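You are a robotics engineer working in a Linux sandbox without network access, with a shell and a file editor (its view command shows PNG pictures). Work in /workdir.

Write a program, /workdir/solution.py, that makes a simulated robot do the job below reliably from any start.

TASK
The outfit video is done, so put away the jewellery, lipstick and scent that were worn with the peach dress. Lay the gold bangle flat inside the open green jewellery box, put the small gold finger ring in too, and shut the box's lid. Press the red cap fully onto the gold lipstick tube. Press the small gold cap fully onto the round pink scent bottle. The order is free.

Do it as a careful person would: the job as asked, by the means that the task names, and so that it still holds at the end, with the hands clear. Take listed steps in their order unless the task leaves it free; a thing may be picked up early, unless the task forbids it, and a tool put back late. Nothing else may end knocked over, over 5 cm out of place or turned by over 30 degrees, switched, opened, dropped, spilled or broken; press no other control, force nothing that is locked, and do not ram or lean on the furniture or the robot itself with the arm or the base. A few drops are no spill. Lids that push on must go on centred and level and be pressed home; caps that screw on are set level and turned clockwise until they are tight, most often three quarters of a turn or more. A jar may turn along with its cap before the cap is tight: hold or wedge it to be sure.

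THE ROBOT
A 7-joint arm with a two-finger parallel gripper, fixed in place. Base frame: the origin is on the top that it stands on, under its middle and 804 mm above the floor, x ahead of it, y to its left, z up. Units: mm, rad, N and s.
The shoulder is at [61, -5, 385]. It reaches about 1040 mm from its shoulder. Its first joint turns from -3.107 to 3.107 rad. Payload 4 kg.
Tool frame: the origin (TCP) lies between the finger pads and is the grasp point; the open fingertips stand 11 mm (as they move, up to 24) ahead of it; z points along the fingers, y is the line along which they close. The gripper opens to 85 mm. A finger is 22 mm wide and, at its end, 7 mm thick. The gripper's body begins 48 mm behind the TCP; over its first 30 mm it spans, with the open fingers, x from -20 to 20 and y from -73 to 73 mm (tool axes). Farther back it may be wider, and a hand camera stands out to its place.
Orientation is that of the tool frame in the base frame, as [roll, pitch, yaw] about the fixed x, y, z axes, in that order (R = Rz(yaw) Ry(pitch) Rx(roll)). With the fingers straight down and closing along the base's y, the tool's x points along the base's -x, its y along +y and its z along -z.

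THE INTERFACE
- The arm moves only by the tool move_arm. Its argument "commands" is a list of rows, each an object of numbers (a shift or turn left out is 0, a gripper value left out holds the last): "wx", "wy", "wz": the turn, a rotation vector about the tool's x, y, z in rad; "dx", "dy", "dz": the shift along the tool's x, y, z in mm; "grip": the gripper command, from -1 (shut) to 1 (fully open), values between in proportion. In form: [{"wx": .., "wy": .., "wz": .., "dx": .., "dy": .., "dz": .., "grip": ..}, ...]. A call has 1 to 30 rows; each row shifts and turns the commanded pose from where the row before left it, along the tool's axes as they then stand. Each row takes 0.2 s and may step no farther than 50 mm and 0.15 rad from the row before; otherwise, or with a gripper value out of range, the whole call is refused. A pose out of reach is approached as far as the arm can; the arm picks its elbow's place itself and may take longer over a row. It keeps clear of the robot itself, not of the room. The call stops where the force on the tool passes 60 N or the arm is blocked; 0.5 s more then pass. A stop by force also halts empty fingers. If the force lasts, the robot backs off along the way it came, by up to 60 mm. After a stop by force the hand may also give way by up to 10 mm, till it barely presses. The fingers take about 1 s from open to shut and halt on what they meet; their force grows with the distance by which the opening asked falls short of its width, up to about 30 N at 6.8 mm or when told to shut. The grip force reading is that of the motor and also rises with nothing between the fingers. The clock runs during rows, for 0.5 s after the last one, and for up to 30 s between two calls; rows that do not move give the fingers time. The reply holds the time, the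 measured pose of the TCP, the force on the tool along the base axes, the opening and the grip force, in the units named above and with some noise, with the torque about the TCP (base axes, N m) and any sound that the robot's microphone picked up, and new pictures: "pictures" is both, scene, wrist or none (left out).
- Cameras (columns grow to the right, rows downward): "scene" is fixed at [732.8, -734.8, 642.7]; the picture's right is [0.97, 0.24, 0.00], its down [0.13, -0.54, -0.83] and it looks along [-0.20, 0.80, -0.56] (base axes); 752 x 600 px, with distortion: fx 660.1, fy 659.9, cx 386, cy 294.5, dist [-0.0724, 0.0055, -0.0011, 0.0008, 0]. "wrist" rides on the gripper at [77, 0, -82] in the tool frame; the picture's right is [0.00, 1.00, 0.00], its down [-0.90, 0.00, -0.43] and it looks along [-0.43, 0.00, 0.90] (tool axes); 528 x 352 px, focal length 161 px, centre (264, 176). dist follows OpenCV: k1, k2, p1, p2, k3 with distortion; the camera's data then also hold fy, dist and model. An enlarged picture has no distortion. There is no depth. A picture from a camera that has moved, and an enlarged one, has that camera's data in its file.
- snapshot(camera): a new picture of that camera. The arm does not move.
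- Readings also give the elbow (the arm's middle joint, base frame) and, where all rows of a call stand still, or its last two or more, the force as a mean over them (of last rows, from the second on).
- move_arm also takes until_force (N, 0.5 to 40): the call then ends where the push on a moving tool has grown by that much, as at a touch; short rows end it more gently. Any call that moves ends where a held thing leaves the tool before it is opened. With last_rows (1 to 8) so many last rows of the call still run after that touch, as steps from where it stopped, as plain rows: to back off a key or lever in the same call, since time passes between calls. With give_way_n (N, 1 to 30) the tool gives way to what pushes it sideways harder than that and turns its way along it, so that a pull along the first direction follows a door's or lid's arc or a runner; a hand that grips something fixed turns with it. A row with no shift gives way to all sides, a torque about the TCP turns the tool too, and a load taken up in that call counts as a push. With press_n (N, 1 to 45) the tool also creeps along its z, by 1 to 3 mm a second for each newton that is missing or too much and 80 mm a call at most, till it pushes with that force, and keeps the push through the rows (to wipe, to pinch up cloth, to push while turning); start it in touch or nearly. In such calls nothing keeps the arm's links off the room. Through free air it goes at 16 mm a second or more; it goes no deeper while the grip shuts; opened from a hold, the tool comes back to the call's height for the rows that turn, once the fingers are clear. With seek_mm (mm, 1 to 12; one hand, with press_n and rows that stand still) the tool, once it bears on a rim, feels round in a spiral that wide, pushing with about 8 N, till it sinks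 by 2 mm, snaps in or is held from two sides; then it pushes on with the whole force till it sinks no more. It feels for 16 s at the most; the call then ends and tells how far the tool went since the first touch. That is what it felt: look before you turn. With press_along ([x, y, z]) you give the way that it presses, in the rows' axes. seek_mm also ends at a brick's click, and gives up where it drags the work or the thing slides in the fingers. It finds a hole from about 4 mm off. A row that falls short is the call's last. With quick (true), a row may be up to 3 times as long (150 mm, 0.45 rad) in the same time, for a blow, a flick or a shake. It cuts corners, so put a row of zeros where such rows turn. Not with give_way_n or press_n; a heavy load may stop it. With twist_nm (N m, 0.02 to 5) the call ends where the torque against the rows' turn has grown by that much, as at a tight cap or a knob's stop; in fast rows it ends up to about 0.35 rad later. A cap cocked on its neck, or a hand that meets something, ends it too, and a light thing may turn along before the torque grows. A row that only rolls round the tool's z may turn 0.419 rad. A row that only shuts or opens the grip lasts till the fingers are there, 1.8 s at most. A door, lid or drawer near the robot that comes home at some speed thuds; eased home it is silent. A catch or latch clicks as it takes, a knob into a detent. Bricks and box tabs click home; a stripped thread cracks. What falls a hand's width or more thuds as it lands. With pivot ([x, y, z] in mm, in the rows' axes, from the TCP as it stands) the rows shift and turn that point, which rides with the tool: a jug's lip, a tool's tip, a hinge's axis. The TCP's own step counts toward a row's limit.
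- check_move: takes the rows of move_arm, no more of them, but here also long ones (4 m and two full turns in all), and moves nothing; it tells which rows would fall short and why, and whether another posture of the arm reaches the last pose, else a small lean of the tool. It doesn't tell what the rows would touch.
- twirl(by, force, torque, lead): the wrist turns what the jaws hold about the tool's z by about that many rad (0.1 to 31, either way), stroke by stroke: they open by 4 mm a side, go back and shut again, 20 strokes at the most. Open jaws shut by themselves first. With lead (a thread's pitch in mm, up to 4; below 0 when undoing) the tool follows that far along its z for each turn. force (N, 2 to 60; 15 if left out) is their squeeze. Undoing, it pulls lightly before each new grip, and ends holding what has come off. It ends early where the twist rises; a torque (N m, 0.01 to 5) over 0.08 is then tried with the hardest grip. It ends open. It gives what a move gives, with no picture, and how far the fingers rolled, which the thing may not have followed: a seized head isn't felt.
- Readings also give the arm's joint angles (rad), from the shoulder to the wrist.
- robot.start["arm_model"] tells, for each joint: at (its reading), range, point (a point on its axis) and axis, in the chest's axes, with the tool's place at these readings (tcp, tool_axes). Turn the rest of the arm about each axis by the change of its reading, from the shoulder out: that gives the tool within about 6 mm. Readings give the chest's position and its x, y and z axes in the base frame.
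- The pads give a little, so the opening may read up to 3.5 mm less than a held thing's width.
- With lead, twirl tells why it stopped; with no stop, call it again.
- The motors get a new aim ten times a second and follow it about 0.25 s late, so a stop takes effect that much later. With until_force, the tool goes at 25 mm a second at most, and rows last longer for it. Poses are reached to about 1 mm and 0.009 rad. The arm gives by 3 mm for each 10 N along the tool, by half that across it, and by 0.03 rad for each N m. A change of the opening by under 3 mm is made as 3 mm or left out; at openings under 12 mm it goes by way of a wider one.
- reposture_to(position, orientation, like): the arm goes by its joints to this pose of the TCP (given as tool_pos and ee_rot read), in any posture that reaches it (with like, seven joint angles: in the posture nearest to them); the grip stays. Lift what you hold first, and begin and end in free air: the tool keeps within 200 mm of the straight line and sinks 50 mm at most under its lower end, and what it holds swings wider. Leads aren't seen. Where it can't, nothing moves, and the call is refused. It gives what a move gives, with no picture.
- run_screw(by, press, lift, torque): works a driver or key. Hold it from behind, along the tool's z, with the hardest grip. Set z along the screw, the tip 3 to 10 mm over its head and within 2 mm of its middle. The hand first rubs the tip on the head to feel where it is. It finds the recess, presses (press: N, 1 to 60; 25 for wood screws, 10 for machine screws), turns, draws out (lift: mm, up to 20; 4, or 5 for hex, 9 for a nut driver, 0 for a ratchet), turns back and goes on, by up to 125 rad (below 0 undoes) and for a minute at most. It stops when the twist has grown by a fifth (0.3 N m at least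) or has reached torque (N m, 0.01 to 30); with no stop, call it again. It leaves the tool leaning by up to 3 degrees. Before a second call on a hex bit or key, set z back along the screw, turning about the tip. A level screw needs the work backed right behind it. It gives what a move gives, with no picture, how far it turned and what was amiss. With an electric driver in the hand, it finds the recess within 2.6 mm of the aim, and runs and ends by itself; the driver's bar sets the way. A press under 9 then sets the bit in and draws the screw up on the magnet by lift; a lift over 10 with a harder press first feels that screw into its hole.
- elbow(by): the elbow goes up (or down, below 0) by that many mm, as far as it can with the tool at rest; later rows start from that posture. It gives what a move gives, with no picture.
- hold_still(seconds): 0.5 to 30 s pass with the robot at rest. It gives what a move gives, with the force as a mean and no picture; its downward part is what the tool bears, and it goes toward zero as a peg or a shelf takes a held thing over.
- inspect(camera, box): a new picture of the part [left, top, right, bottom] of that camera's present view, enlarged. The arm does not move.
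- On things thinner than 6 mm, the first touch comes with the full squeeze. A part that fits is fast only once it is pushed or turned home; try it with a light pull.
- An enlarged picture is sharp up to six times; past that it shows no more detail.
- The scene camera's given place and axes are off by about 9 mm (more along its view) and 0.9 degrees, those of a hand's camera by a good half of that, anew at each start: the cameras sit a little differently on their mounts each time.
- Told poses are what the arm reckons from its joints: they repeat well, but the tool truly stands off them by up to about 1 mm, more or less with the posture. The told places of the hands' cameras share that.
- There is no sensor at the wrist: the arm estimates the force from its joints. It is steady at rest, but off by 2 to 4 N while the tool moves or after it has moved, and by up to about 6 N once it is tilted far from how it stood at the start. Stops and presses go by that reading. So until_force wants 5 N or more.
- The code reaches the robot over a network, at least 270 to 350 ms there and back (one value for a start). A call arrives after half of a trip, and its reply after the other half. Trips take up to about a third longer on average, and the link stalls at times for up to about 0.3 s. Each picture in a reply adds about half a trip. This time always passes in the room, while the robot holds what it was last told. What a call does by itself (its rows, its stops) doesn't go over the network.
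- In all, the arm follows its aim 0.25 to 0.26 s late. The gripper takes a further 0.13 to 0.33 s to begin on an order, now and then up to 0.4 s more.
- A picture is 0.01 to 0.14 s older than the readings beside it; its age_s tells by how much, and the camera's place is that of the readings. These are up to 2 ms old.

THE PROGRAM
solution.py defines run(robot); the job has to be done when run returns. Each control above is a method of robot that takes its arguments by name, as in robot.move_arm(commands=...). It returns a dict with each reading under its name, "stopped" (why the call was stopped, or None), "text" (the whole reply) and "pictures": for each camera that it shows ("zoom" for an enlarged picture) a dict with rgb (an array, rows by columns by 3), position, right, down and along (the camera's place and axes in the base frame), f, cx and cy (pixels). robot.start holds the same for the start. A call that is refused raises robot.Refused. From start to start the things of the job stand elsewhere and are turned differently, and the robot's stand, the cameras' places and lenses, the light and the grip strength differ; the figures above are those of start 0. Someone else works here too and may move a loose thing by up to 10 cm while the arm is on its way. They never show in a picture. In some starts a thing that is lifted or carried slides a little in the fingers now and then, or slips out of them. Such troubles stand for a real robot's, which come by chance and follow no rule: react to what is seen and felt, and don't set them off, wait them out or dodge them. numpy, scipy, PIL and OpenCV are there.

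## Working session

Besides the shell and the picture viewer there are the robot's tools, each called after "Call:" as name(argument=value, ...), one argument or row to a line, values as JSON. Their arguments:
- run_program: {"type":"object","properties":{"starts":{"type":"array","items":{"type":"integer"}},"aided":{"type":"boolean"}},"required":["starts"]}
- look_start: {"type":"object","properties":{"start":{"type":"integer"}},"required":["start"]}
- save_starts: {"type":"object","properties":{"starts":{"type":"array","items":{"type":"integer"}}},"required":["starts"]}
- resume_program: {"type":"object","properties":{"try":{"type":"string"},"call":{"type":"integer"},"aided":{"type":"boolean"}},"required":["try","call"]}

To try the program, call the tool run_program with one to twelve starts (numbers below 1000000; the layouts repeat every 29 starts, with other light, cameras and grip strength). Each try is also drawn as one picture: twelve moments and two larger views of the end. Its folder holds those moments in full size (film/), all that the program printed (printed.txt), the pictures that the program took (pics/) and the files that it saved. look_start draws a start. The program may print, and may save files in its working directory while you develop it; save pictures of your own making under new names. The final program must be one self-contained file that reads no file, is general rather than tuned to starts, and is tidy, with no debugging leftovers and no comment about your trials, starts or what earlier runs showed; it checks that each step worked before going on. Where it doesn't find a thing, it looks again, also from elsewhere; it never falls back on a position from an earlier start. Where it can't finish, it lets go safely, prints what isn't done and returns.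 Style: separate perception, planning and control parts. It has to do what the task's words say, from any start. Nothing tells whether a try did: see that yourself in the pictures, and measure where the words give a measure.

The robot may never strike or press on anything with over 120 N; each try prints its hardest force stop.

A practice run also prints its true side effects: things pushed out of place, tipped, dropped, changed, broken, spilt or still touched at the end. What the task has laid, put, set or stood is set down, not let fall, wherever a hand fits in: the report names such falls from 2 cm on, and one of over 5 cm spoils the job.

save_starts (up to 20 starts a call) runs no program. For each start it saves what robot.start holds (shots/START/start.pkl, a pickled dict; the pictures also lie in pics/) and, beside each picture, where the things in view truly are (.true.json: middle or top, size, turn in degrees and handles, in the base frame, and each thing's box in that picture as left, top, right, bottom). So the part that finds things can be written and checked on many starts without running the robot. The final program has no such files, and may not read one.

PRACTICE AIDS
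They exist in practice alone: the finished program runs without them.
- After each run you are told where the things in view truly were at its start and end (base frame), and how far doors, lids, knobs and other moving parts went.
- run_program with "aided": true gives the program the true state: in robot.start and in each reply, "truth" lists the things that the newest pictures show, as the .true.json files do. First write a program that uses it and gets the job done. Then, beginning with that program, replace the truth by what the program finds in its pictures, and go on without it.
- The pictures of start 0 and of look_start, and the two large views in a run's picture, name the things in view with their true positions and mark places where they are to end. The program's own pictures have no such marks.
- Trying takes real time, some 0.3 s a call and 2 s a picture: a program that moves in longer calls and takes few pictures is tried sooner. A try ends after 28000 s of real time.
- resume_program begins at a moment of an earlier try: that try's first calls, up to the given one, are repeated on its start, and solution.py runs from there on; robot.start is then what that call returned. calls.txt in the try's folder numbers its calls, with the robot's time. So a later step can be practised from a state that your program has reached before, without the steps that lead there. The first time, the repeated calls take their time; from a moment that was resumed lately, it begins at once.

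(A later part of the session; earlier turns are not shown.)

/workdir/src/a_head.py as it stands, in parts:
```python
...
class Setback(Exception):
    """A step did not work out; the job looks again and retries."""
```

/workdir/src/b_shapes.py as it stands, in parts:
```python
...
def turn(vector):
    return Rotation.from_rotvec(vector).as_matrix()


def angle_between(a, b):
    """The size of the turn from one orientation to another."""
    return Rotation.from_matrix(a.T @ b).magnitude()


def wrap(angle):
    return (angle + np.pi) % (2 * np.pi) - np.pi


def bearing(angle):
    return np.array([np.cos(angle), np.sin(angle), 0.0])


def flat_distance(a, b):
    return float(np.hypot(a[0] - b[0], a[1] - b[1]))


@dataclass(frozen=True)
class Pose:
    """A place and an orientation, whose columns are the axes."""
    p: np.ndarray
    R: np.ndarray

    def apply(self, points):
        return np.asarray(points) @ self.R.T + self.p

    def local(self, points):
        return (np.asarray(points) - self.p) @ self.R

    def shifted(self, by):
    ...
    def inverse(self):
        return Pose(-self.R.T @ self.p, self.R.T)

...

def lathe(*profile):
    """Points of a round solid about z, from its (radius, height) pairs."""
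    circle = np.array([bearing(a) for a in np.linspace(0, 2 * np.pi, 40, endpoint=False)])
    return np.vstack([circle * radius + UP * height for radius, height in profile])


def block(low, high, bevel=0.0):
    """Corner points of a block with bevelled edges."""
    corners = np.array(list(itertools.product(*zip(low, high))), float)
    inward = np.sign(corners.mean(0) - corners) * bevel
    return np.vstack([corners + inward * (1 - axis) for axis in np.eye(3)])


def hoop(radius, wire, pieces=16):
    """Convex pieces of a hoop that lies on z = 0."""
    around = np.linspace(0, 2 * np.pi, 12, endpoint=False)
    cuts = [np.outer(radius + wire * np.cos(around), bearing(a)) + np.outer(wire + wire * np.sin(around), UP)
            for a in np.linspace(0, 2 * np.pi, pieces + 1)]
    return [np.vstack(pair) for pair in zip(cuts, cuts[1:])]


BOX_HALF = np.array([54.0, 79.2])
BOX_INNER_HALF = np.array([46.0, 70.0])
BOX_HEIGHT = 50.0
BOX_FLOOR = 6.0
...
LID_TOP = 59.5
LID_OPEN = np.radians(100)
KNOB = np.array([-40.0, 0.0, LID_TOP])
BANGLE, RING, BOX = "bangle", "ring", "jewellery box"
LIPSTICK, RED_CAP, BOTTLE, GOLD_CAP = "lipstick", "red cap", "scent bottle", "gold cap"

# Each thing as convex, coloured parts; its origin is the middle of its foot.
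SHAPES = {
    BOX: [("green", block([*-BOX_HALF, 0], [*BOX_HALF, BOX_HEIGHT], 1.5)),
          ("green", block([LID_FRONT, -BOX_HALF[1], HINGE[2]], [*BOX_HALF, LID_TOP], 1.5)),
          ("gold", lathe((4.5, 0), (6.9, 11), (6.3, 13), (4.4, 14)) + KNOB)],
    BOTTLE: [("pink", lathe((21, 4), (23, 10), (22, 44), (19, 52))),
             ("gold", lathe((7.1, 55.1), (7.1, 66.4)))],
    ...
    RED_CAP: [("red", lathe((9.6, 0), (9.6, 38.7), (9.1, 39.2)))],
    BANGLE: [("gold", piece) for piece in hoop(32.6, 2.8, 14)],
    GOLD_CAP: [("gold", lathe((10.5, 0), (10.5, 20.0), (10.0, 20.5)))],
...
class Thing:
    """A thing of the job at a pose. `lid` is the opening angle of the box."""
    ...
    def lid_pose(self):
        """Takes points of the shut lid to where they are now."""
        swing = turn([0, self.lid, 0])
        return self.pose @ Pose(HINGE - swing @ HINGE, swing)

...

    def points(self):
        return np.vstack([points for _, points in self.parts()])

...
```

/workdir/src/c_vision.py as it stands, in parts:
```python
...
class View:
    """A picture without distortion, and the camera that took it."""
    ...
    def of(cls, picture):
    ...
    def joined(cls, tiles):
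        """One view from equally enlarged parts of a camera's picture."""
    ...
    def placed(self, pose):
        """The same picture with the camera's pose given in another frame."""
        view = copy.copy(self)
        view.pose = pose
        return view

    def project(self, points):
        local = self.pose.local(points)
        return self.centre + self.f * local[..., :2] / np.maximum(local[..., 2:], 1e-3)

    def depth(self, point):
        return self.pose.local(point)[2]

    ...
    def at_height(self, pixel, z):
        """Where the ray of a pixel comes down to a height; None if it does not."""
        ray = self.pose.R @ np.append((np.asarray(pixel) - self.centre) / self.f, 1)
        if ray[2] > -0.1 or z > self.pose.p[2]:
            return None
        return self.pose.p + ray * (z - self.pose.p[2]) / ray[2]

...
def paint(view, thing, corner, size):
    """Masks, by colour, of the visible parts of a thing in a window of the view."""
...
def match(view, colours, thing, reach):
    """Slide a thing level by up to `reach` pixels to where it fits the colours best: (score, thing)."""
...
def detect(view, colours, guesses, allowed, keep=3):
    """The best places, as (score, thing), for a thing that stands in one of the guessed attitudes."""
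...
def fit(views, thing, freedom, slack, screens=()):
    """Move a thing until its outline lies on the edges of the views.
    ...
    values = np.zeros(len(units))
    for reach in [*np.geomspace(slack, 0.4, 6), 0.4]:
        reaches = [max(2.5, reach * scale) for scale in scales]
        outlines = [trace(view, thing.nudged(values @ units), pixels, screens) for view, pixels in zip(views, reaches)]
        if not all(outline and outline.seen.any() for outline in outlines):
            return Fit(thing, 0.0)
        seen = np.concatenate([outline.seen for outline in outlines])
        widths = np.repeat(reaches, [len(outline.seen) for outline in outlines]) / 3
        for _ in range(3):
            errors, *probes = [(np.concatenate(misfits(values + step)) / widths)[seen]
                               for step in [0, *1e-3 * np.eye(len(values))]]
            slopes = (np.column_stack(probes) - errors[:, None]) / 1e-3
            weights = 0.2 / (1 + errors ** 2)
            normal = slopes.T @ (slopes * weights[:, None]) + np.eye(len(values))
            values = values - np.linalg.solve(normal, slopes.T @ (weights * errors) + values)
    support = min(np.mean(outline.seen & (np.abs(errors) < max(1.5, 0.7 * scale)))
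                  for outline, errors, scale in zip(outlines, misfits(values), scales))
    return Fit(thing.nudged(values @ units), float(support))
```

View /workdir/dev/t.jpg

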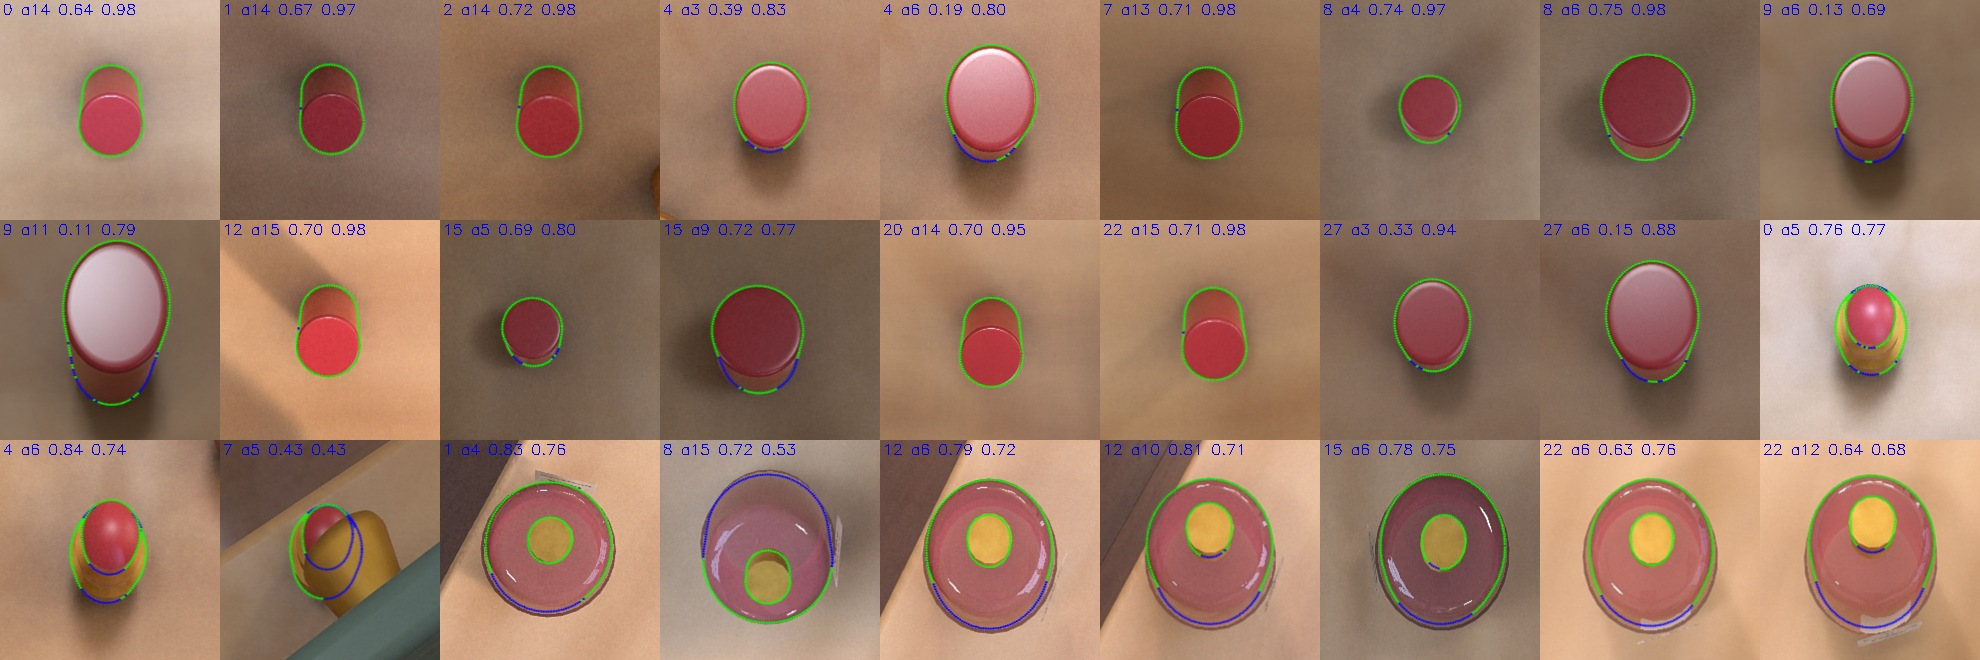

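```bash
cd /workdir && python - <<'E'
p='src/c_vision.py'; s=open(p).read()
s=s.replace('''        for _ in range(3):
            errors, *probes''','''        # Glass has no crisp outline: it helps to tell the bottle, but not to place it.
        trust = np.where(np.concatenate([outline.colours for outline in outlines])[seen] == "pink", 0.002, 0.2)
        for _ in range(3):
            errors, *probes''').replace("weights = 0.2 / (1 + errors ** 2)","weights = trust / (1 + errors ** 2)")
open(p,'w').write(s)
p='src/b_shapes.py'; s=open(p).read()
s=s.replace('''def lathe(*profile):''','''ORIGIN = Pose(np.zeros(3), np.eye(3))


def level(place, yaw=0.0):
    return Pose(np.asarray(place, float), turn(UP * yaw))


def tool_pose(reading):
    return Pose(np.array(reading["tool_pos"], float), Rotation.from_euler("xyz", reading["ee_rot"]).as_matrix())


def lathe(*profile):''')
s=s.replace('''    def points(self):
        return np.vstack''','''    def blocks(self):
        """Blocks that hold the thing, as (frame, low corner, high corner); the box's leave its inside free."""
        bounds = [(points.min(0), points.max(0)) for _, points in SHAPES[self.name]]
        if self.name != BOX:
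            return [(self.pose, *pair) for pair in bounds]
        (x, y), (inner_x, inner_y), z = BOX_HALF + 1, BOX_INNER_HALF, BOX_HEIGHT
        walls = [((-x, -y, 0), (-inner_x, y, z)), ((inner_x, -y, 0), (x, y, z)),
                 ((-x, -y, 0), (x, -inner_y, z)), ((-x, inner_y, 0), (x, y, z))]
        return [(self.pose, *np.array(pair)) for pair in walls] + [(self.lid_pose, *pair) for pair in bounds[1:]]

    def points(self):
        return np.vstack''')
s=s.replace('''# Each thing as convex''','''
@dataclass(frozen=True)
class Socket:
    """Where a cap goes: the thing that takes it, and heights on that thing."""
    base: str
    rim: float            # where the cap's mouth meets the part that guides it
    home: float           # where the mouth is once the cap is on


SOCKETS = {RED_CAP: Socket(LIPSTICK, 45.5, 28.5), GOLD_CAP: Socket(BOTTLE, 67.5, 56.0)}

# Each thing as convex''')
s=s.replace("hoop(32.6, 2.8, 14)","hoop(32.6, 2.8, 16)")
open(p,'w').write(s)
E
cat > src/d_cameras.py <<'E'
def guesses_for(name, z, lid=LID_OPEN):
    """The attitudes in which a thing may stand on a surface at height z."""
    if name == BOX:
        return [Thing(name, level(UP * z, yaw), lid) for yaw in np.radians(np.arange(0, 360, 15))]
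    return [Thing(name, level(UP * z))]


def within_reach(point, margin=0.0):
    """Whether a place lies on the part of the table that the arm works on."""
    distance = flat_distance(point, SHOULDER)
    slack = margin / max(distance, 1.0)
    return 140 - margin < distance < 1090 + margin and -0.9 - slack < azimuth(point) < 2.15 + slack


def unexplained(view, others):
    """The view's colour maps without what the other things account for."""
    colours = {colour: likeness.copy() for colour, likeness in view.colours.items()}
    for other in others:
        if view.pose.local(other.points())[:, 2].min() > 20:
            spread = 2 * int(np.ceil(4 * view.f / view.depth(other.middle))) + 1
            for colour, mask in paint(view, other, np.zeros(2), tuple(view.size)).items():
                colours[colour][cv2.dilate(mask.astype(np.uint8), np.ones((spread, spread))) > 0] = 0
    return colours


def candidates(view, guesses, others, allowed=within_reach):
    """Where a thing may be in a view, the likeliest place first."""
    return [thing for score, thing in detect(view, unexplained(view, others), guesses, allowed) if score > 0.3]


def survey(view, z):
    """For each thing its candidates in one view; each thing's best accounts for its colours."""
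    found = {}
    for name in SHAPES:
        found[name] = candidates(view, guesses_for(name, z), [things[0] for things in found.values() if things])
    return found


def screens_of(things):
    """Point sets of the box's walls and lid, which may hide other things."""
    return [frame.apply(block(low, high)) for thing in things if thing.name == BOX for frame, low, high in thing.blocks()]


def confirm(views, thing, others, slack, height_slack):
    """The thing fitted to the views near where it is thought to be; None if they do not show it there."""
    view = views[-1]
    reach = int(slack * view.f / view.depth(thing.middle)) + 1
    score, matched = match(view, unexplained(view, others), thing, reach)
    if thing.name == BOX:
        result = fit(views, matched, (8, 8, height_slack, 0, 0, 0.1, 0.1), 10)
        return result.thing if result.support > 0.4 and score > 0.25 else None
    result = fit(views, matched if score > 0.25 else thing, (4, 4, height_slack), 3, screens_of(others))
    return result.thing if result.support > 0.5 and result.support + score > 0.85 else None


def clutter_in(view, z, known, hand):
    """Places on the table at which the view shows edges that neither the known things nor the hand explain."""
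    scale = view.f / max(view.pose.p[2] - z, 50)
    light = np.log(cv2.GaussianBlur(view.rgb.astype(np.float32), (0, 0), max(1.0, 1.2 * scale)) + 12)
    slope = np.hypot(*np.gradient(light, axis=(0, 1))).max(axis=2) * scale
    explained = np.zeros(slope.shape, np.uint8)
    for thing in known:
        if view.pose.local(thing.points())[:, 2].min() > 20:
            for mask in paint(view, thing, np.zeros(2), tuple(view.size)).values():
                explained[mask] = 1
    for point in hand[view.pose.local(hand)[:, 2] > 20]:
        cv2.circle(explained, tuple(np.round(view.project(point)).astype(int).tolist()), int(view.f * 5 / view.depth(point)), 1, -1)
    spread = 2 * int(7 * scale) + 1
    rows, columns = np.nonzero((slope > 0.035) & (cv2.dilate(explained, np.ones((spread, spread))) == 0))
    every = max(1, len(rows) // 1500)
    places = [view.at_height(pixel, z) for pixel in zip(columns[::every], rows[::every])]
    return np.array([place[:2] for place in places if place is not None]).reshape(-1, 2)


def solve_mount(sightings, point):
    """From (view, pixel) pairs of one point: how the camera sits off its told pose, the point, the misses."""
    spread = np.array([30, 30, 10, 5, 5, 8, 0.01, 0.01, 0.01])

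    def unpack(values):
        shift, place, twist = np.split(values * spread, 3)
        return Pose(place, turn(twist)), point + shift

    def misses(values):
        mount, moved = unpack(values)
        return np.array([(view.placed(view.pose @ mount).project(moved) - pixel) * view.depth(point) / view.f
                         for view, pixel in sightings])

    values = np.zeros(9)
    for tolerance in (2.0, 0.3):
        values = least_squares(lambda v: np.append(misses(v) / tolerance, v), values, loss="cauchy").x
    return *unpack(values), np.linalg.norm(misses(values), axis=1)


class Cameras:
    """Takes pictures and hands them on as Views, with the hand camera's measured mount allowed for."""

    def __init__(self, robot):
        self.robot = robot
        self.whole = {name: View.of(picture) for name, picture in robot.start["pictures"].items()}
        self.told_seat = tool_pose(robot.start).inverse() @ self.whole["wrist"].pose
        self.mount = ORIGIN

    @property
    def seat(self):
        """The hand camera's pose in the tool frame."""
        return self.told_seat @ self.mount

    def enlarged(self, camera, corner, size):
        box = [int(value) for value in (*corner, *(corner + size))]
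        view = View.of(self.robot.inspect(camera=camera, box=box)["pictures"]["zoom"])
        return view.placed(view.pose @ self.mount) if camera == "wrist" else view

    def overview(self, camera):
        """All that a camera sees, in finer detail than its plain picture."""
        whole = self.whole[camera].size
        part = np.round(whole * 0.55).astype(int)
        corners = itertools.product(*((0, rest) for rest in whole - part))
        return View.joined([self.enlarged(camera, np.array(corner), part) for corner in corners])

    def close_up(self, tool, point, radius):
        """The hand camera's view of a ball about a point, with the tool standing at `tool`."""
        whole = self.whole["wrist"].placed(tool @ self.seat)
        share = np.clip(2.3 * whole.f * radius / max(whole.depth(point), 20) / whole.size[1], 1 / 6, 1)
        size = np.round(whole.size * share).astype(int)
        return self.enlarged("wrist", np.clip(np.round(whole.project(point) - size / 2), 0, whole.size - size), size)


E
cat > src/e_planning.py <<'E'
# ======================================================================================
# Planning
# ======================================================================================

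SHOULDER = np.array([60.0, 0.0, 385.0])
UPPER_ARM, FOREARM, WRIST_TO_TCP = 420.8, 314.4, 309.5
STAND = [(ORIGIN, np.array([-135.0, -140.0, -10.0]), np.array([130.0, 265.0, 102.0])),
         (ORIGIN, np.array([-70.0, -70.0, 0.0]), np.array([125.0, 70.0, 450.0])),
         (ORIGIN, np.array([-115.0, 135.0, 0.0]), np.array([-15.0, 235.0, 1200.0]))]
CLUTTER_HEIGHT = 80.0     # what else lies about on the table is taken to be lower than this
PAD_HALF = 11.0
SPINS = np.radians(np.arange(0, 360, 15))


def attitude(heading, tilt=0.0):
    """Fingers down with the camera toward `heading`, then leaned so that they point that way by `tilt`."""
    return turn(UP * heading) @ turn([0, -tilt, 0]) @ np.diag([1.0, -1.0, -1.0])


def heading_of(R):
    return np.arctan2(R[0, 1], -R[1, 1])


def azimuth(point):
    return np.arctan2(point[1] - SHOULDER[1], point[0] - SHOULDER[0])


def wrist_of(pose):
    return pose.p - WRIST_TO_TCP * pose.R[:, 2]


def twist_of(pose):
    """How far the hand is turned from having its camera on the side away from the robot."""
    return wrap(heading_of(pose.R) - azimuth(wrist_of(pose)))


def stretch(pose):
    """How near the arm is to its limits of reach at a pose: 0 when at ease, infinite beyond them."""
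    wrist = wrist_of(pose)
    span, out = np.linalg.norm(wrist - SHOULDER), flat_distance(wrist, SHOULDER)
    if not 268 < span < 722 or out < 200:
        return np.inf
    slope = np.arctan2(wrist[2] - SHOULDER[2], out) - np.arccos((FOREARM ** 2 + span ** 2 - UPPER_ARM ** 2) / (2 * FOREARM * span))
    if (bearing(azimuth(wrist)) * np.cos(slope) + UP * np.sin(slope)) @ pose.R[:, 2] < np.cos(1.9):
        return np.inf
    return (max(0, span - 660) / 45) ** 2 + (max(0, 310 - span) / 30) ** 2


def strain(pose):
    """The cost of working at a pose."""
    twist = abs(twist_of(pose))
    return stretch(pose) + 0.15 * twist ** 2 if twist < 2.6 else np.inf


def fingertip(opening):
    """How far the fingertips stand ahead of the TCP."""
    return float(np.interp(opening, [0, 15, 25, 40, 60, 85], [23.9, 24.0, 23.8, 22.4, 18.8, 11.0]))


def surface(low, high, step):
    """Points on the faces of a block."""
    axes = [np.linspace(a, b, int(np.ceil((b - a) / step)) + 1) for a, b in zip(low, high)]
    grid = np.array(list(itertools.product(*axes)))
    return grid[np.any(np.isclose(grid, low) | np.isclose(grid, high), axis=1)]


@lru_cache(maxsize=None)
def hand_points(opening):
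    """Points on the hand, in the tool frame."""
    tip, pad, knuckle = fingertip(opening), opening / 2, 63 + opening / 9
    finger = np.array([(11, pad, tip - 38), (11, pad, tip), (11, pad + 7.5, tip), (11, pad + 7.5, tip - 6),
                       (11, pad + 14, tip - 9), (14, pad + 20, tip - 33), (14, pad + 32, tip - 45),
                       (20, knuckle, -56), (20, knuckle, -92)])
    edge = np.vstack([np.linspace(a, b, int(np.linalg.norm(b - a) / 6) + 2) for a, b in zip(finger, finger[1:])])
    fingers = [edge * [x, y, 1] for x in (-1, 0, 1) for y in (-1, 1)]
    body = lathe((22, -45), (30, -62), (39, -75), (39, -100), (42, -120), (49, -140), (49, -165), (49, -200))[::2]
    fittings = [surface((64, -18, -120), (108, 18, -74), 13), surface((30, -50, -167), (82, 50, -132), 20),
                surface((-60, -20, -123), (-38, 20, -85), 14)]
    return np.vstack([*fingers, body, *fittings])


class Room:
    """What the hand has to keep clear of: the table, the stand, the known things and unknown clutter."""

    def __init__(self, table, things, clutter=()):
        self.table = table
        self.blocks = STAND + [block for thing in things for block in thing.blocks()]
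        self.clutter = cKDTree(clutter) if len(clutter) else None

    def gaps(self, points):
        """For each row of a stack of point sets its distance from the nearest block, up to 30."""
        gaps = np.full(points.shape[:-1], 30.0)
        for frame, low, high in self.blocks:
            corners = frame.apply(block(low, high))
            near = np.all((points > corners.min(0) - 30) & (points < corners.max(0) + 30), axis=-1)
            if near.any():
                beyond = np.abs(frame.local(points[near]) - (low + high) / 2) - (high - low) / 2
                distance = np.linalg.norm(np.maximum(beyond, 0), axis=1) + np.minimum(beyond.max(1), 0)
                gaps[near] = np.minimum(gaps[near], distance)
        return gaps.min(-1)

    def risk(self, poses, body, wanted=14.0):
        """The cost of bringing the body to these poses; infinite if it would touch something."""
        points = np.array([pose.apply(body) for pose in poses])
        if points[..., 2].min() < self.table - 1.5:
            return np.inf
        gap = self.gaps(points).min()
        if gap < 1.0:
            return np.inf
        low = points[0][points[0][:, 2] < self.table + CLUTTER_HEIGHT]
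        crowding = 0.0
        if self.clutter is not None and len(low):
            crowding = np.mean(np.clip(1 - self.clutter.query(low[:, :2])[0] / 25, 0, 1) ** 2)
        return 4 * max(0, 1 - gap / wanted) ** 2 + 8 * crowding


def cheapest(options, surcharge):
    """Of (cost, option) pairs the one whose cost and surcharge are least: (total, option)."""
    best = (np.inf, None)
    for cost, option in sorted(options, key=lambda pair: pair[0]):
        if cost >= best[0]:
            break
        total = cost + surcharge(option)
        if total < best[0]:
            best = (total, option)
    return best


def between(start, goal, step):
    """Poses along the straight way from one pose to another, without the first."""
    swing = Rotation.from_matrix(goal.R @ start.R.T).as_rotvec()
    count = max(1, int(np.ceil(max(np.linalg.norm(goal.p - start.p) / step, np.linalg.norm(swing) / 0.13))))
    return [Pose(start.p + share * (goal.p - start.p), turn(share * swing) @ start.R)
            for share in np.arange(1, count + 1) / count]


def sweep(start, twist, goal, turning, leaning):
    """Poses that take the hand round the robot; `turning` and `leaning` time the changes of its attitude."""
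    def polar(pose):
        return np.array([flat_distance(pose.p, SHOULDER), azimuth(pose.p), pose.p[2]])

    def lean(pose):
        return attitude(heading_of(pose.R)).T @ pose.R

    def heading(pose, twist):
        return twist + wrap(azimuth(wrist_of(pose)) - azimuth(pose.p))

    first, last = polar(start), polar(goal)
    headings = heading(start, twist), heading(goal, twist_of(goal))
    swing = Rotation.from_matrix(lean(start).T @ lean(goal)).as_rotvec()
    length = np.linalg.norm((last - first) * [1, max(first[0], last[0]), 1])
    count = int(length / 30 + (abs(headings[1] - headings[0]) + np.linalg.norm(swing)) / 0.12) + 1
    poses = []
    for share in np.arange(1, count + 1) / count:
        distance, angle, z = first + share * (last - first)
        turned, leaned = (np.interp(share, timing, (0, 1)) for timing in (turning, leaning))
        R = attitude(angle + headings[0] + turned * (headings[1] - headings[0])) @ lean(start) @ turn(leaned * swing)
        poses.append(Pose(SHOULDER * [1, 1, 0] + distance * bearing(angle) + UP * z, R))
    return poses


def plan_route(start, twist, goal, body, room):
    """A way up from `start`, across above the clutter, and down to `goal`; as low as is safe."""
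    def raised(pose, height, slanted):
        rise = max(0.0, room.table + height - pose.apply(body)[:, 2].min())
        return pose.shifted(rise * (pose.R[:, 2] / min(pose.R[2, 2], -0.5) if slanted else UP))

    def build(height, slanted, turning, leaning):
        top, far = raised(start, height, slanted), raised(goal, height, slanted)
        return between(start, top, 15), sweep(top, twist, far, turning, leaning), between(far, goal, 15)

    def surcharge(option):
        up, across, down = build(*option)
        poses = up + across + down
        effort = max(stretch(pose) for pose in across + down) + min(max(stretch(pose) for pose in up), 3.0)
        if effort == np.inf:
            return np.inf
        points = np.array([pose.apply(body) for pose in poses])
        gaps = room.gaps(points)
        if gaps.min() < min(1.0, ends.min() - 0.5):
            return np.inf
        sag = max(0.0, room.table + CLUTTER_HEIGHT - points[len(up):len(up) + len(across), :, 2].min())
        wanted = np.concatenate([np.full(len(up), ends[0]), np.full(len(across), 20), np.full(len(down), ends[1])])
        return 0.2 * effort + sag / 5 + np.max(np.minimum(wanted, 20) - gaps).clip(0) / 3

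    ends = room.gaps(np.array([start.apply(body), goal.apply(body)]))
    timings = [(0, 1), (0, 0.4), (0.6, 1)]
    options = [(rise / 80 + 0.2 * slanted + 0.15 * (turning != (0, 1)) + 0.15 * (leaning != (0, 1)),
                (CLUTTER_HEIGHT + 6 + rise, slanted, turning, leaning))
               for rise in (0, 30, 65, 110, 160) for slanted in (False, True) for turning in timings for leaning in timings]
    _, option = cheapest(options, surcharge)
    if option is None:
        raise Setback("there is no clear way for the hand")
    up, across, down = build(*option)
    return [up[-1], *across, down[-1]]


def plan_views(point, distance, shifts, seat, body, room, like=None, slant=0.38, avoid=()):
    """Poses, `shifts` apart sideways, from which the hand camera sees a point past the fingers.

    They keep to the orientation `like`, or else look at about `slant` from the vertical; and they keep
    the camera away from the places in `avoid`.
    """
    sight = turn([0, -0.2, 0]) @ UP
    attitudes = [attitude(azimuth(point) + spin, tilt) for spin in SPINS[::2] for tilt in np.radians(np.arange(-30, 61, 10))]
    options = []
    for R in attitudes + ([] if like is None else [like]):
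        ray = R @ sight
        for extra in (0, 30, 60, 100):
            eye = point - (distance + extra) * ray
            poses = [Pose(eye + shift * R[:, 1] - R @ seat.p, R) for shift in shifts]
            off = abs(np.arccos(-ray[2]) - slant) * 3 + 0.5 * abs(twist_of(poses[0])) if like is None else angle_between(R, like) * 3
            stale = sum(max(0, 4 - np.linalg.norm(eye - place) / 40) for place in avoid)
            options.append((max(map(strain, poses)) + off + stale + extra / 60, poses))

    def surcharge(poses):
        if min(pose.apply(body)[:, 2].min() for pose in poses) < room.table + CLUTTER_HEIGHT + 5:
            return np.inf
        lines = np.array([np.linspace(point + UP * 25, pose.apply(seat.p), 40) for pose in poses])
        return room.risk(poses, body, 30) + max(0, 15 - room.gaps(lines).min()) / 4

    _, poses = cheapest(options, surcharge)
    if poses is None:
        raise Setback("there is no place to look from")
    return poses


def calibration_poses(point, seat, room):
    """Poses that show a point to the hand camera from many sides and in many parts of its picture."""
    poses = []
    for twist, tilt, seen_at in [(-1.7, 0, (10, 0, 200)), (-1.7, 0, (40, 0, 330)), (0, 0, (40, 0, 330)),
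                                 (1.7, 0, (40, 0, 330)), (1.7, 0, (10, 0, 200)), (0, 0, (10, 0, 190)),
                                 (0, 0, (110, 90, 200)), (0, 0, (110, -90, 200)), (0, 0.45, (0, 0, 220)),
                                 (0, -0.25, (110, 0, 190)), (-0.9, 0.3, (60, 0, 230)), (0.9, 0.3, (60, 0, 230))]:
        R = attitude(azimuth(point) + twist, tilt)
        for rise in (0, 50):
            pose = Pose(point - R @ seen_at + UP * rise, R)
            line = np.linspace(point + UP * 25, pose.apply(seat.p), 40)
            if strain(pose) + room.risk([pose], hand_points(30), 30) < 4 and room.gaps(line) > 10:
                poses.append(pose)
                break
    return poses


@dataclass(frozen=True)
class Hold:
    """How a thing is gripped."""
    width: float          # between the pads
    opening: float        # to go round the thing
    height: float         # of the pads' lowest corner above the thing's foot
    sides: tuple          # how far beside the thing's middle the grip may lie
    tilts: tuple          # in degrees
    tilt_cost: float


HOLDS = {BANGLE: Hold(5.6, 22, 0.2, (-32.2, 32.2), (0, 8, -8, 16, -16, 24, 32), 4.0),
         RING: Hold(24.4, 38, 0.2, (0,), (0, 8, -8, 16, -16, 24, 32), 4.0),
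         RED_CAP: Hold(19.2, 35, 13.0, (0,), tuple(range(-20, 71, 5)), 1.5),
         GOLD_CAP: Hold(21.0, 37, 5.0, (0,), tuple(range(-20, 71, 5)), 1.5)}


def grips_for(name):
    """(cost, pose of the tool in the thing's frame) for each way to hold a thing."""
    hold, grips = HOLDS[name], []
    for tilt, side in itertools.product(np.radians(hold.tilts), hold.sides):
        R, lean = attitude(0, tilt), 1 if tilt >= 0 else -1
        corner = np.array([-lean * PAD_HALF, 0, fingertip(hold.width)])
        # A leaning pad reaches low only near its corner, so the thing is taken nearer to that.
        ahead = PAD_HALF * np.cos(2 * tilt) if name in SOCKETS else max(4, PAD_HALF - 30 * abs(np.sin(tilt)))
        grips.append((hold.tilt_cost * abs(tilt), Pose(np.array([-lean * ahead, side, hold.height]) - R @ corner, R)))
    return grips


@dataclass(frozen=True)
class Visit:
    """A pose at which the hand works, and the one above it from which it comes and to which it returns."""
    pose: Pose
    hover: Pose

    def shifted(self, by):
        return Visit(self.pose.shifted(by), self.hover.shifted(by))


def plan_visit(spots, grip, body, room, rise, slanted):
    """The best Visit that has the tool at `grip` on a round thing at one of the (cost, pose) spots."""
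    options = []
    for (cost, spot), spin in itertools.product(spots, SPINS):
        pose = spot @ level(np.zeros(3), spin) @ grip
        if pose.R[2, 2] < -0.25:
            for extra, way in [(0, UP), (0.1, -pose.R[:, 2])][:1 + slanted]:
                visit = Visit(pose, pose.shifted(way * rise))
                options.append((cost + extra + max(strain(pose), strain(visit.hover)) + 5 * abs(pose.R[2, 1]), visit))
    return cheapest(options, lambda visit: room.risk([visit.pose, *between(visit.pose, visit.hover, 12),
                                                      *between(visit.hover, visit.hover.shifted(visit.hover.p - visit.pose.p), 30)], body))


def carried_body(name, grip):
    """Points of the hand, opened enough to let go, and of the thing that it holds at `grip`."""
    return np.vstack([hand_points(release_opening(name)), grip.local(Thing(name, ORIGIN).points()[::3])])


def release_opening(name):
    return round(HOLDS[name].width + 10)


def plan_placing(name, grip, spots, room):
    rise = 22 + SOCKETS[name].rim - SOCKETS[name].home if name in SOCKETS else BOX_HEIGHT + 15
    return plan_visit(spots, grip, carried_body(name, grip), room, rise, slanted=False)


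def plan_transfer(thing, room, spots, room_at_spots):
    """The Visit that picks a thing up with a grip in which it can also be put at one of the spots."""
    picks = {}

    def surcharge(grip):
        body = hand_points(HOLDS[thing.name].opening)
        cost, picks[id(grip)] = plan_visit([(0, thing.pose)], grip, body, room, thing.height + 15, slanted=True)
        return cost if cost == np.inf else cost + plan_placing(thing.name, grip, spots, room_at_spots)[0]

    _, grip = cheapest(grips_for(thing.name), surcharge)
    if grip is None:
        raise Setback(f"the hand cannot take the {thing.name} as it lies")
    return picks[id(grip)]


def floor_spots(name, box):
    """(cost, pose) of places on the box's floor; the bangle goes toward one end."""
    if name == BANGLE:
        places = [(1 - abs(y) / 24, x, y) for x in (-5, 0, 5) for y in (-24, -12, 0, 12, 24)]
    else:
        places = [(abs(x + 8) / 100, x, y) for x in (-24, -12, 0, 12) for y in range(-48, 49, 12)]
    return [(cost, box.pose @ level((x, y, BOX_FLOOR))) for cost, x, y in places]


def lies_in(thing, box):
    """Whether a hoop lies flat on the box's floor."""
    points = box.pose.local(thing.points())
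    return bool(np.all(np.abs(points[:, :2]) < BOX_INNER_HALF + 2) and points[:, 2].max() < BOX_FLOOR + 13)


def plan_closing(box, others, table):
    """Poses that take the lid from open to shut by its knob, the first being the one above the knob."""
    head = KNOB + UP * 10.5
    angles = np.linspace(box.lid, 0, 21)
    room = Room(table, others)

    def path(side, skew, first, last, ahead):
        poses = []
        for angle in angles:
            lean = last + (first - last) * angle / box.lid
            R = turn(box.pose.R[:, 1] * lean) @ attitude(np.arctan2(*box.pose.R[1::-1, 0]) + skew + (side < 0) * np.pi)
            poses.append(Pose(replace(box, lid=angle).lid_pose.apply(head) - R @ [-side * ahead, 0, fingertip(14) - 6], R))
        return [poses[0].shifted(-45 * poses[0].R[:, 2]), *poses]

    def surcharge(poses):
        lids = [replace(box, lid=angle).blocks()[-2] for angle in (box.lid, *angles)]
        gap = min(np.min(frame.local(pose.apply(hand_points(14)))[:, 2][:FINGER_POINTS]) - LID_TOP
                  for (frame, _, _), pose in zip(lids[1:], poses[1:]))
        return np.inf if gap < -20 else room.risk(poses[::3], hand_points(30))

    options = []
    for side, skew, first, last in itertools.product((1, -1), (0, -0.2, 0.2, -0.4, 0.4), (0.45, 0.3, 0.15), (0, -0.2, 0.15)):
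        poses = path(side, skew, first, last, 3.0)
        options.append((max(map(strain, poses[::3])) + 4 * abs(skew) + 2 * abs(last) + abs(first - 0.45) + 0.3 * (side < 0), poses))
    _, poses = cheapest(options, lambda poses: room.risk(poses[::3], hand_points(30)))
    if poses is None:
        raise Setback("the hand cannot follow the lid")
    return poses


E
```

```text
(no output)
```

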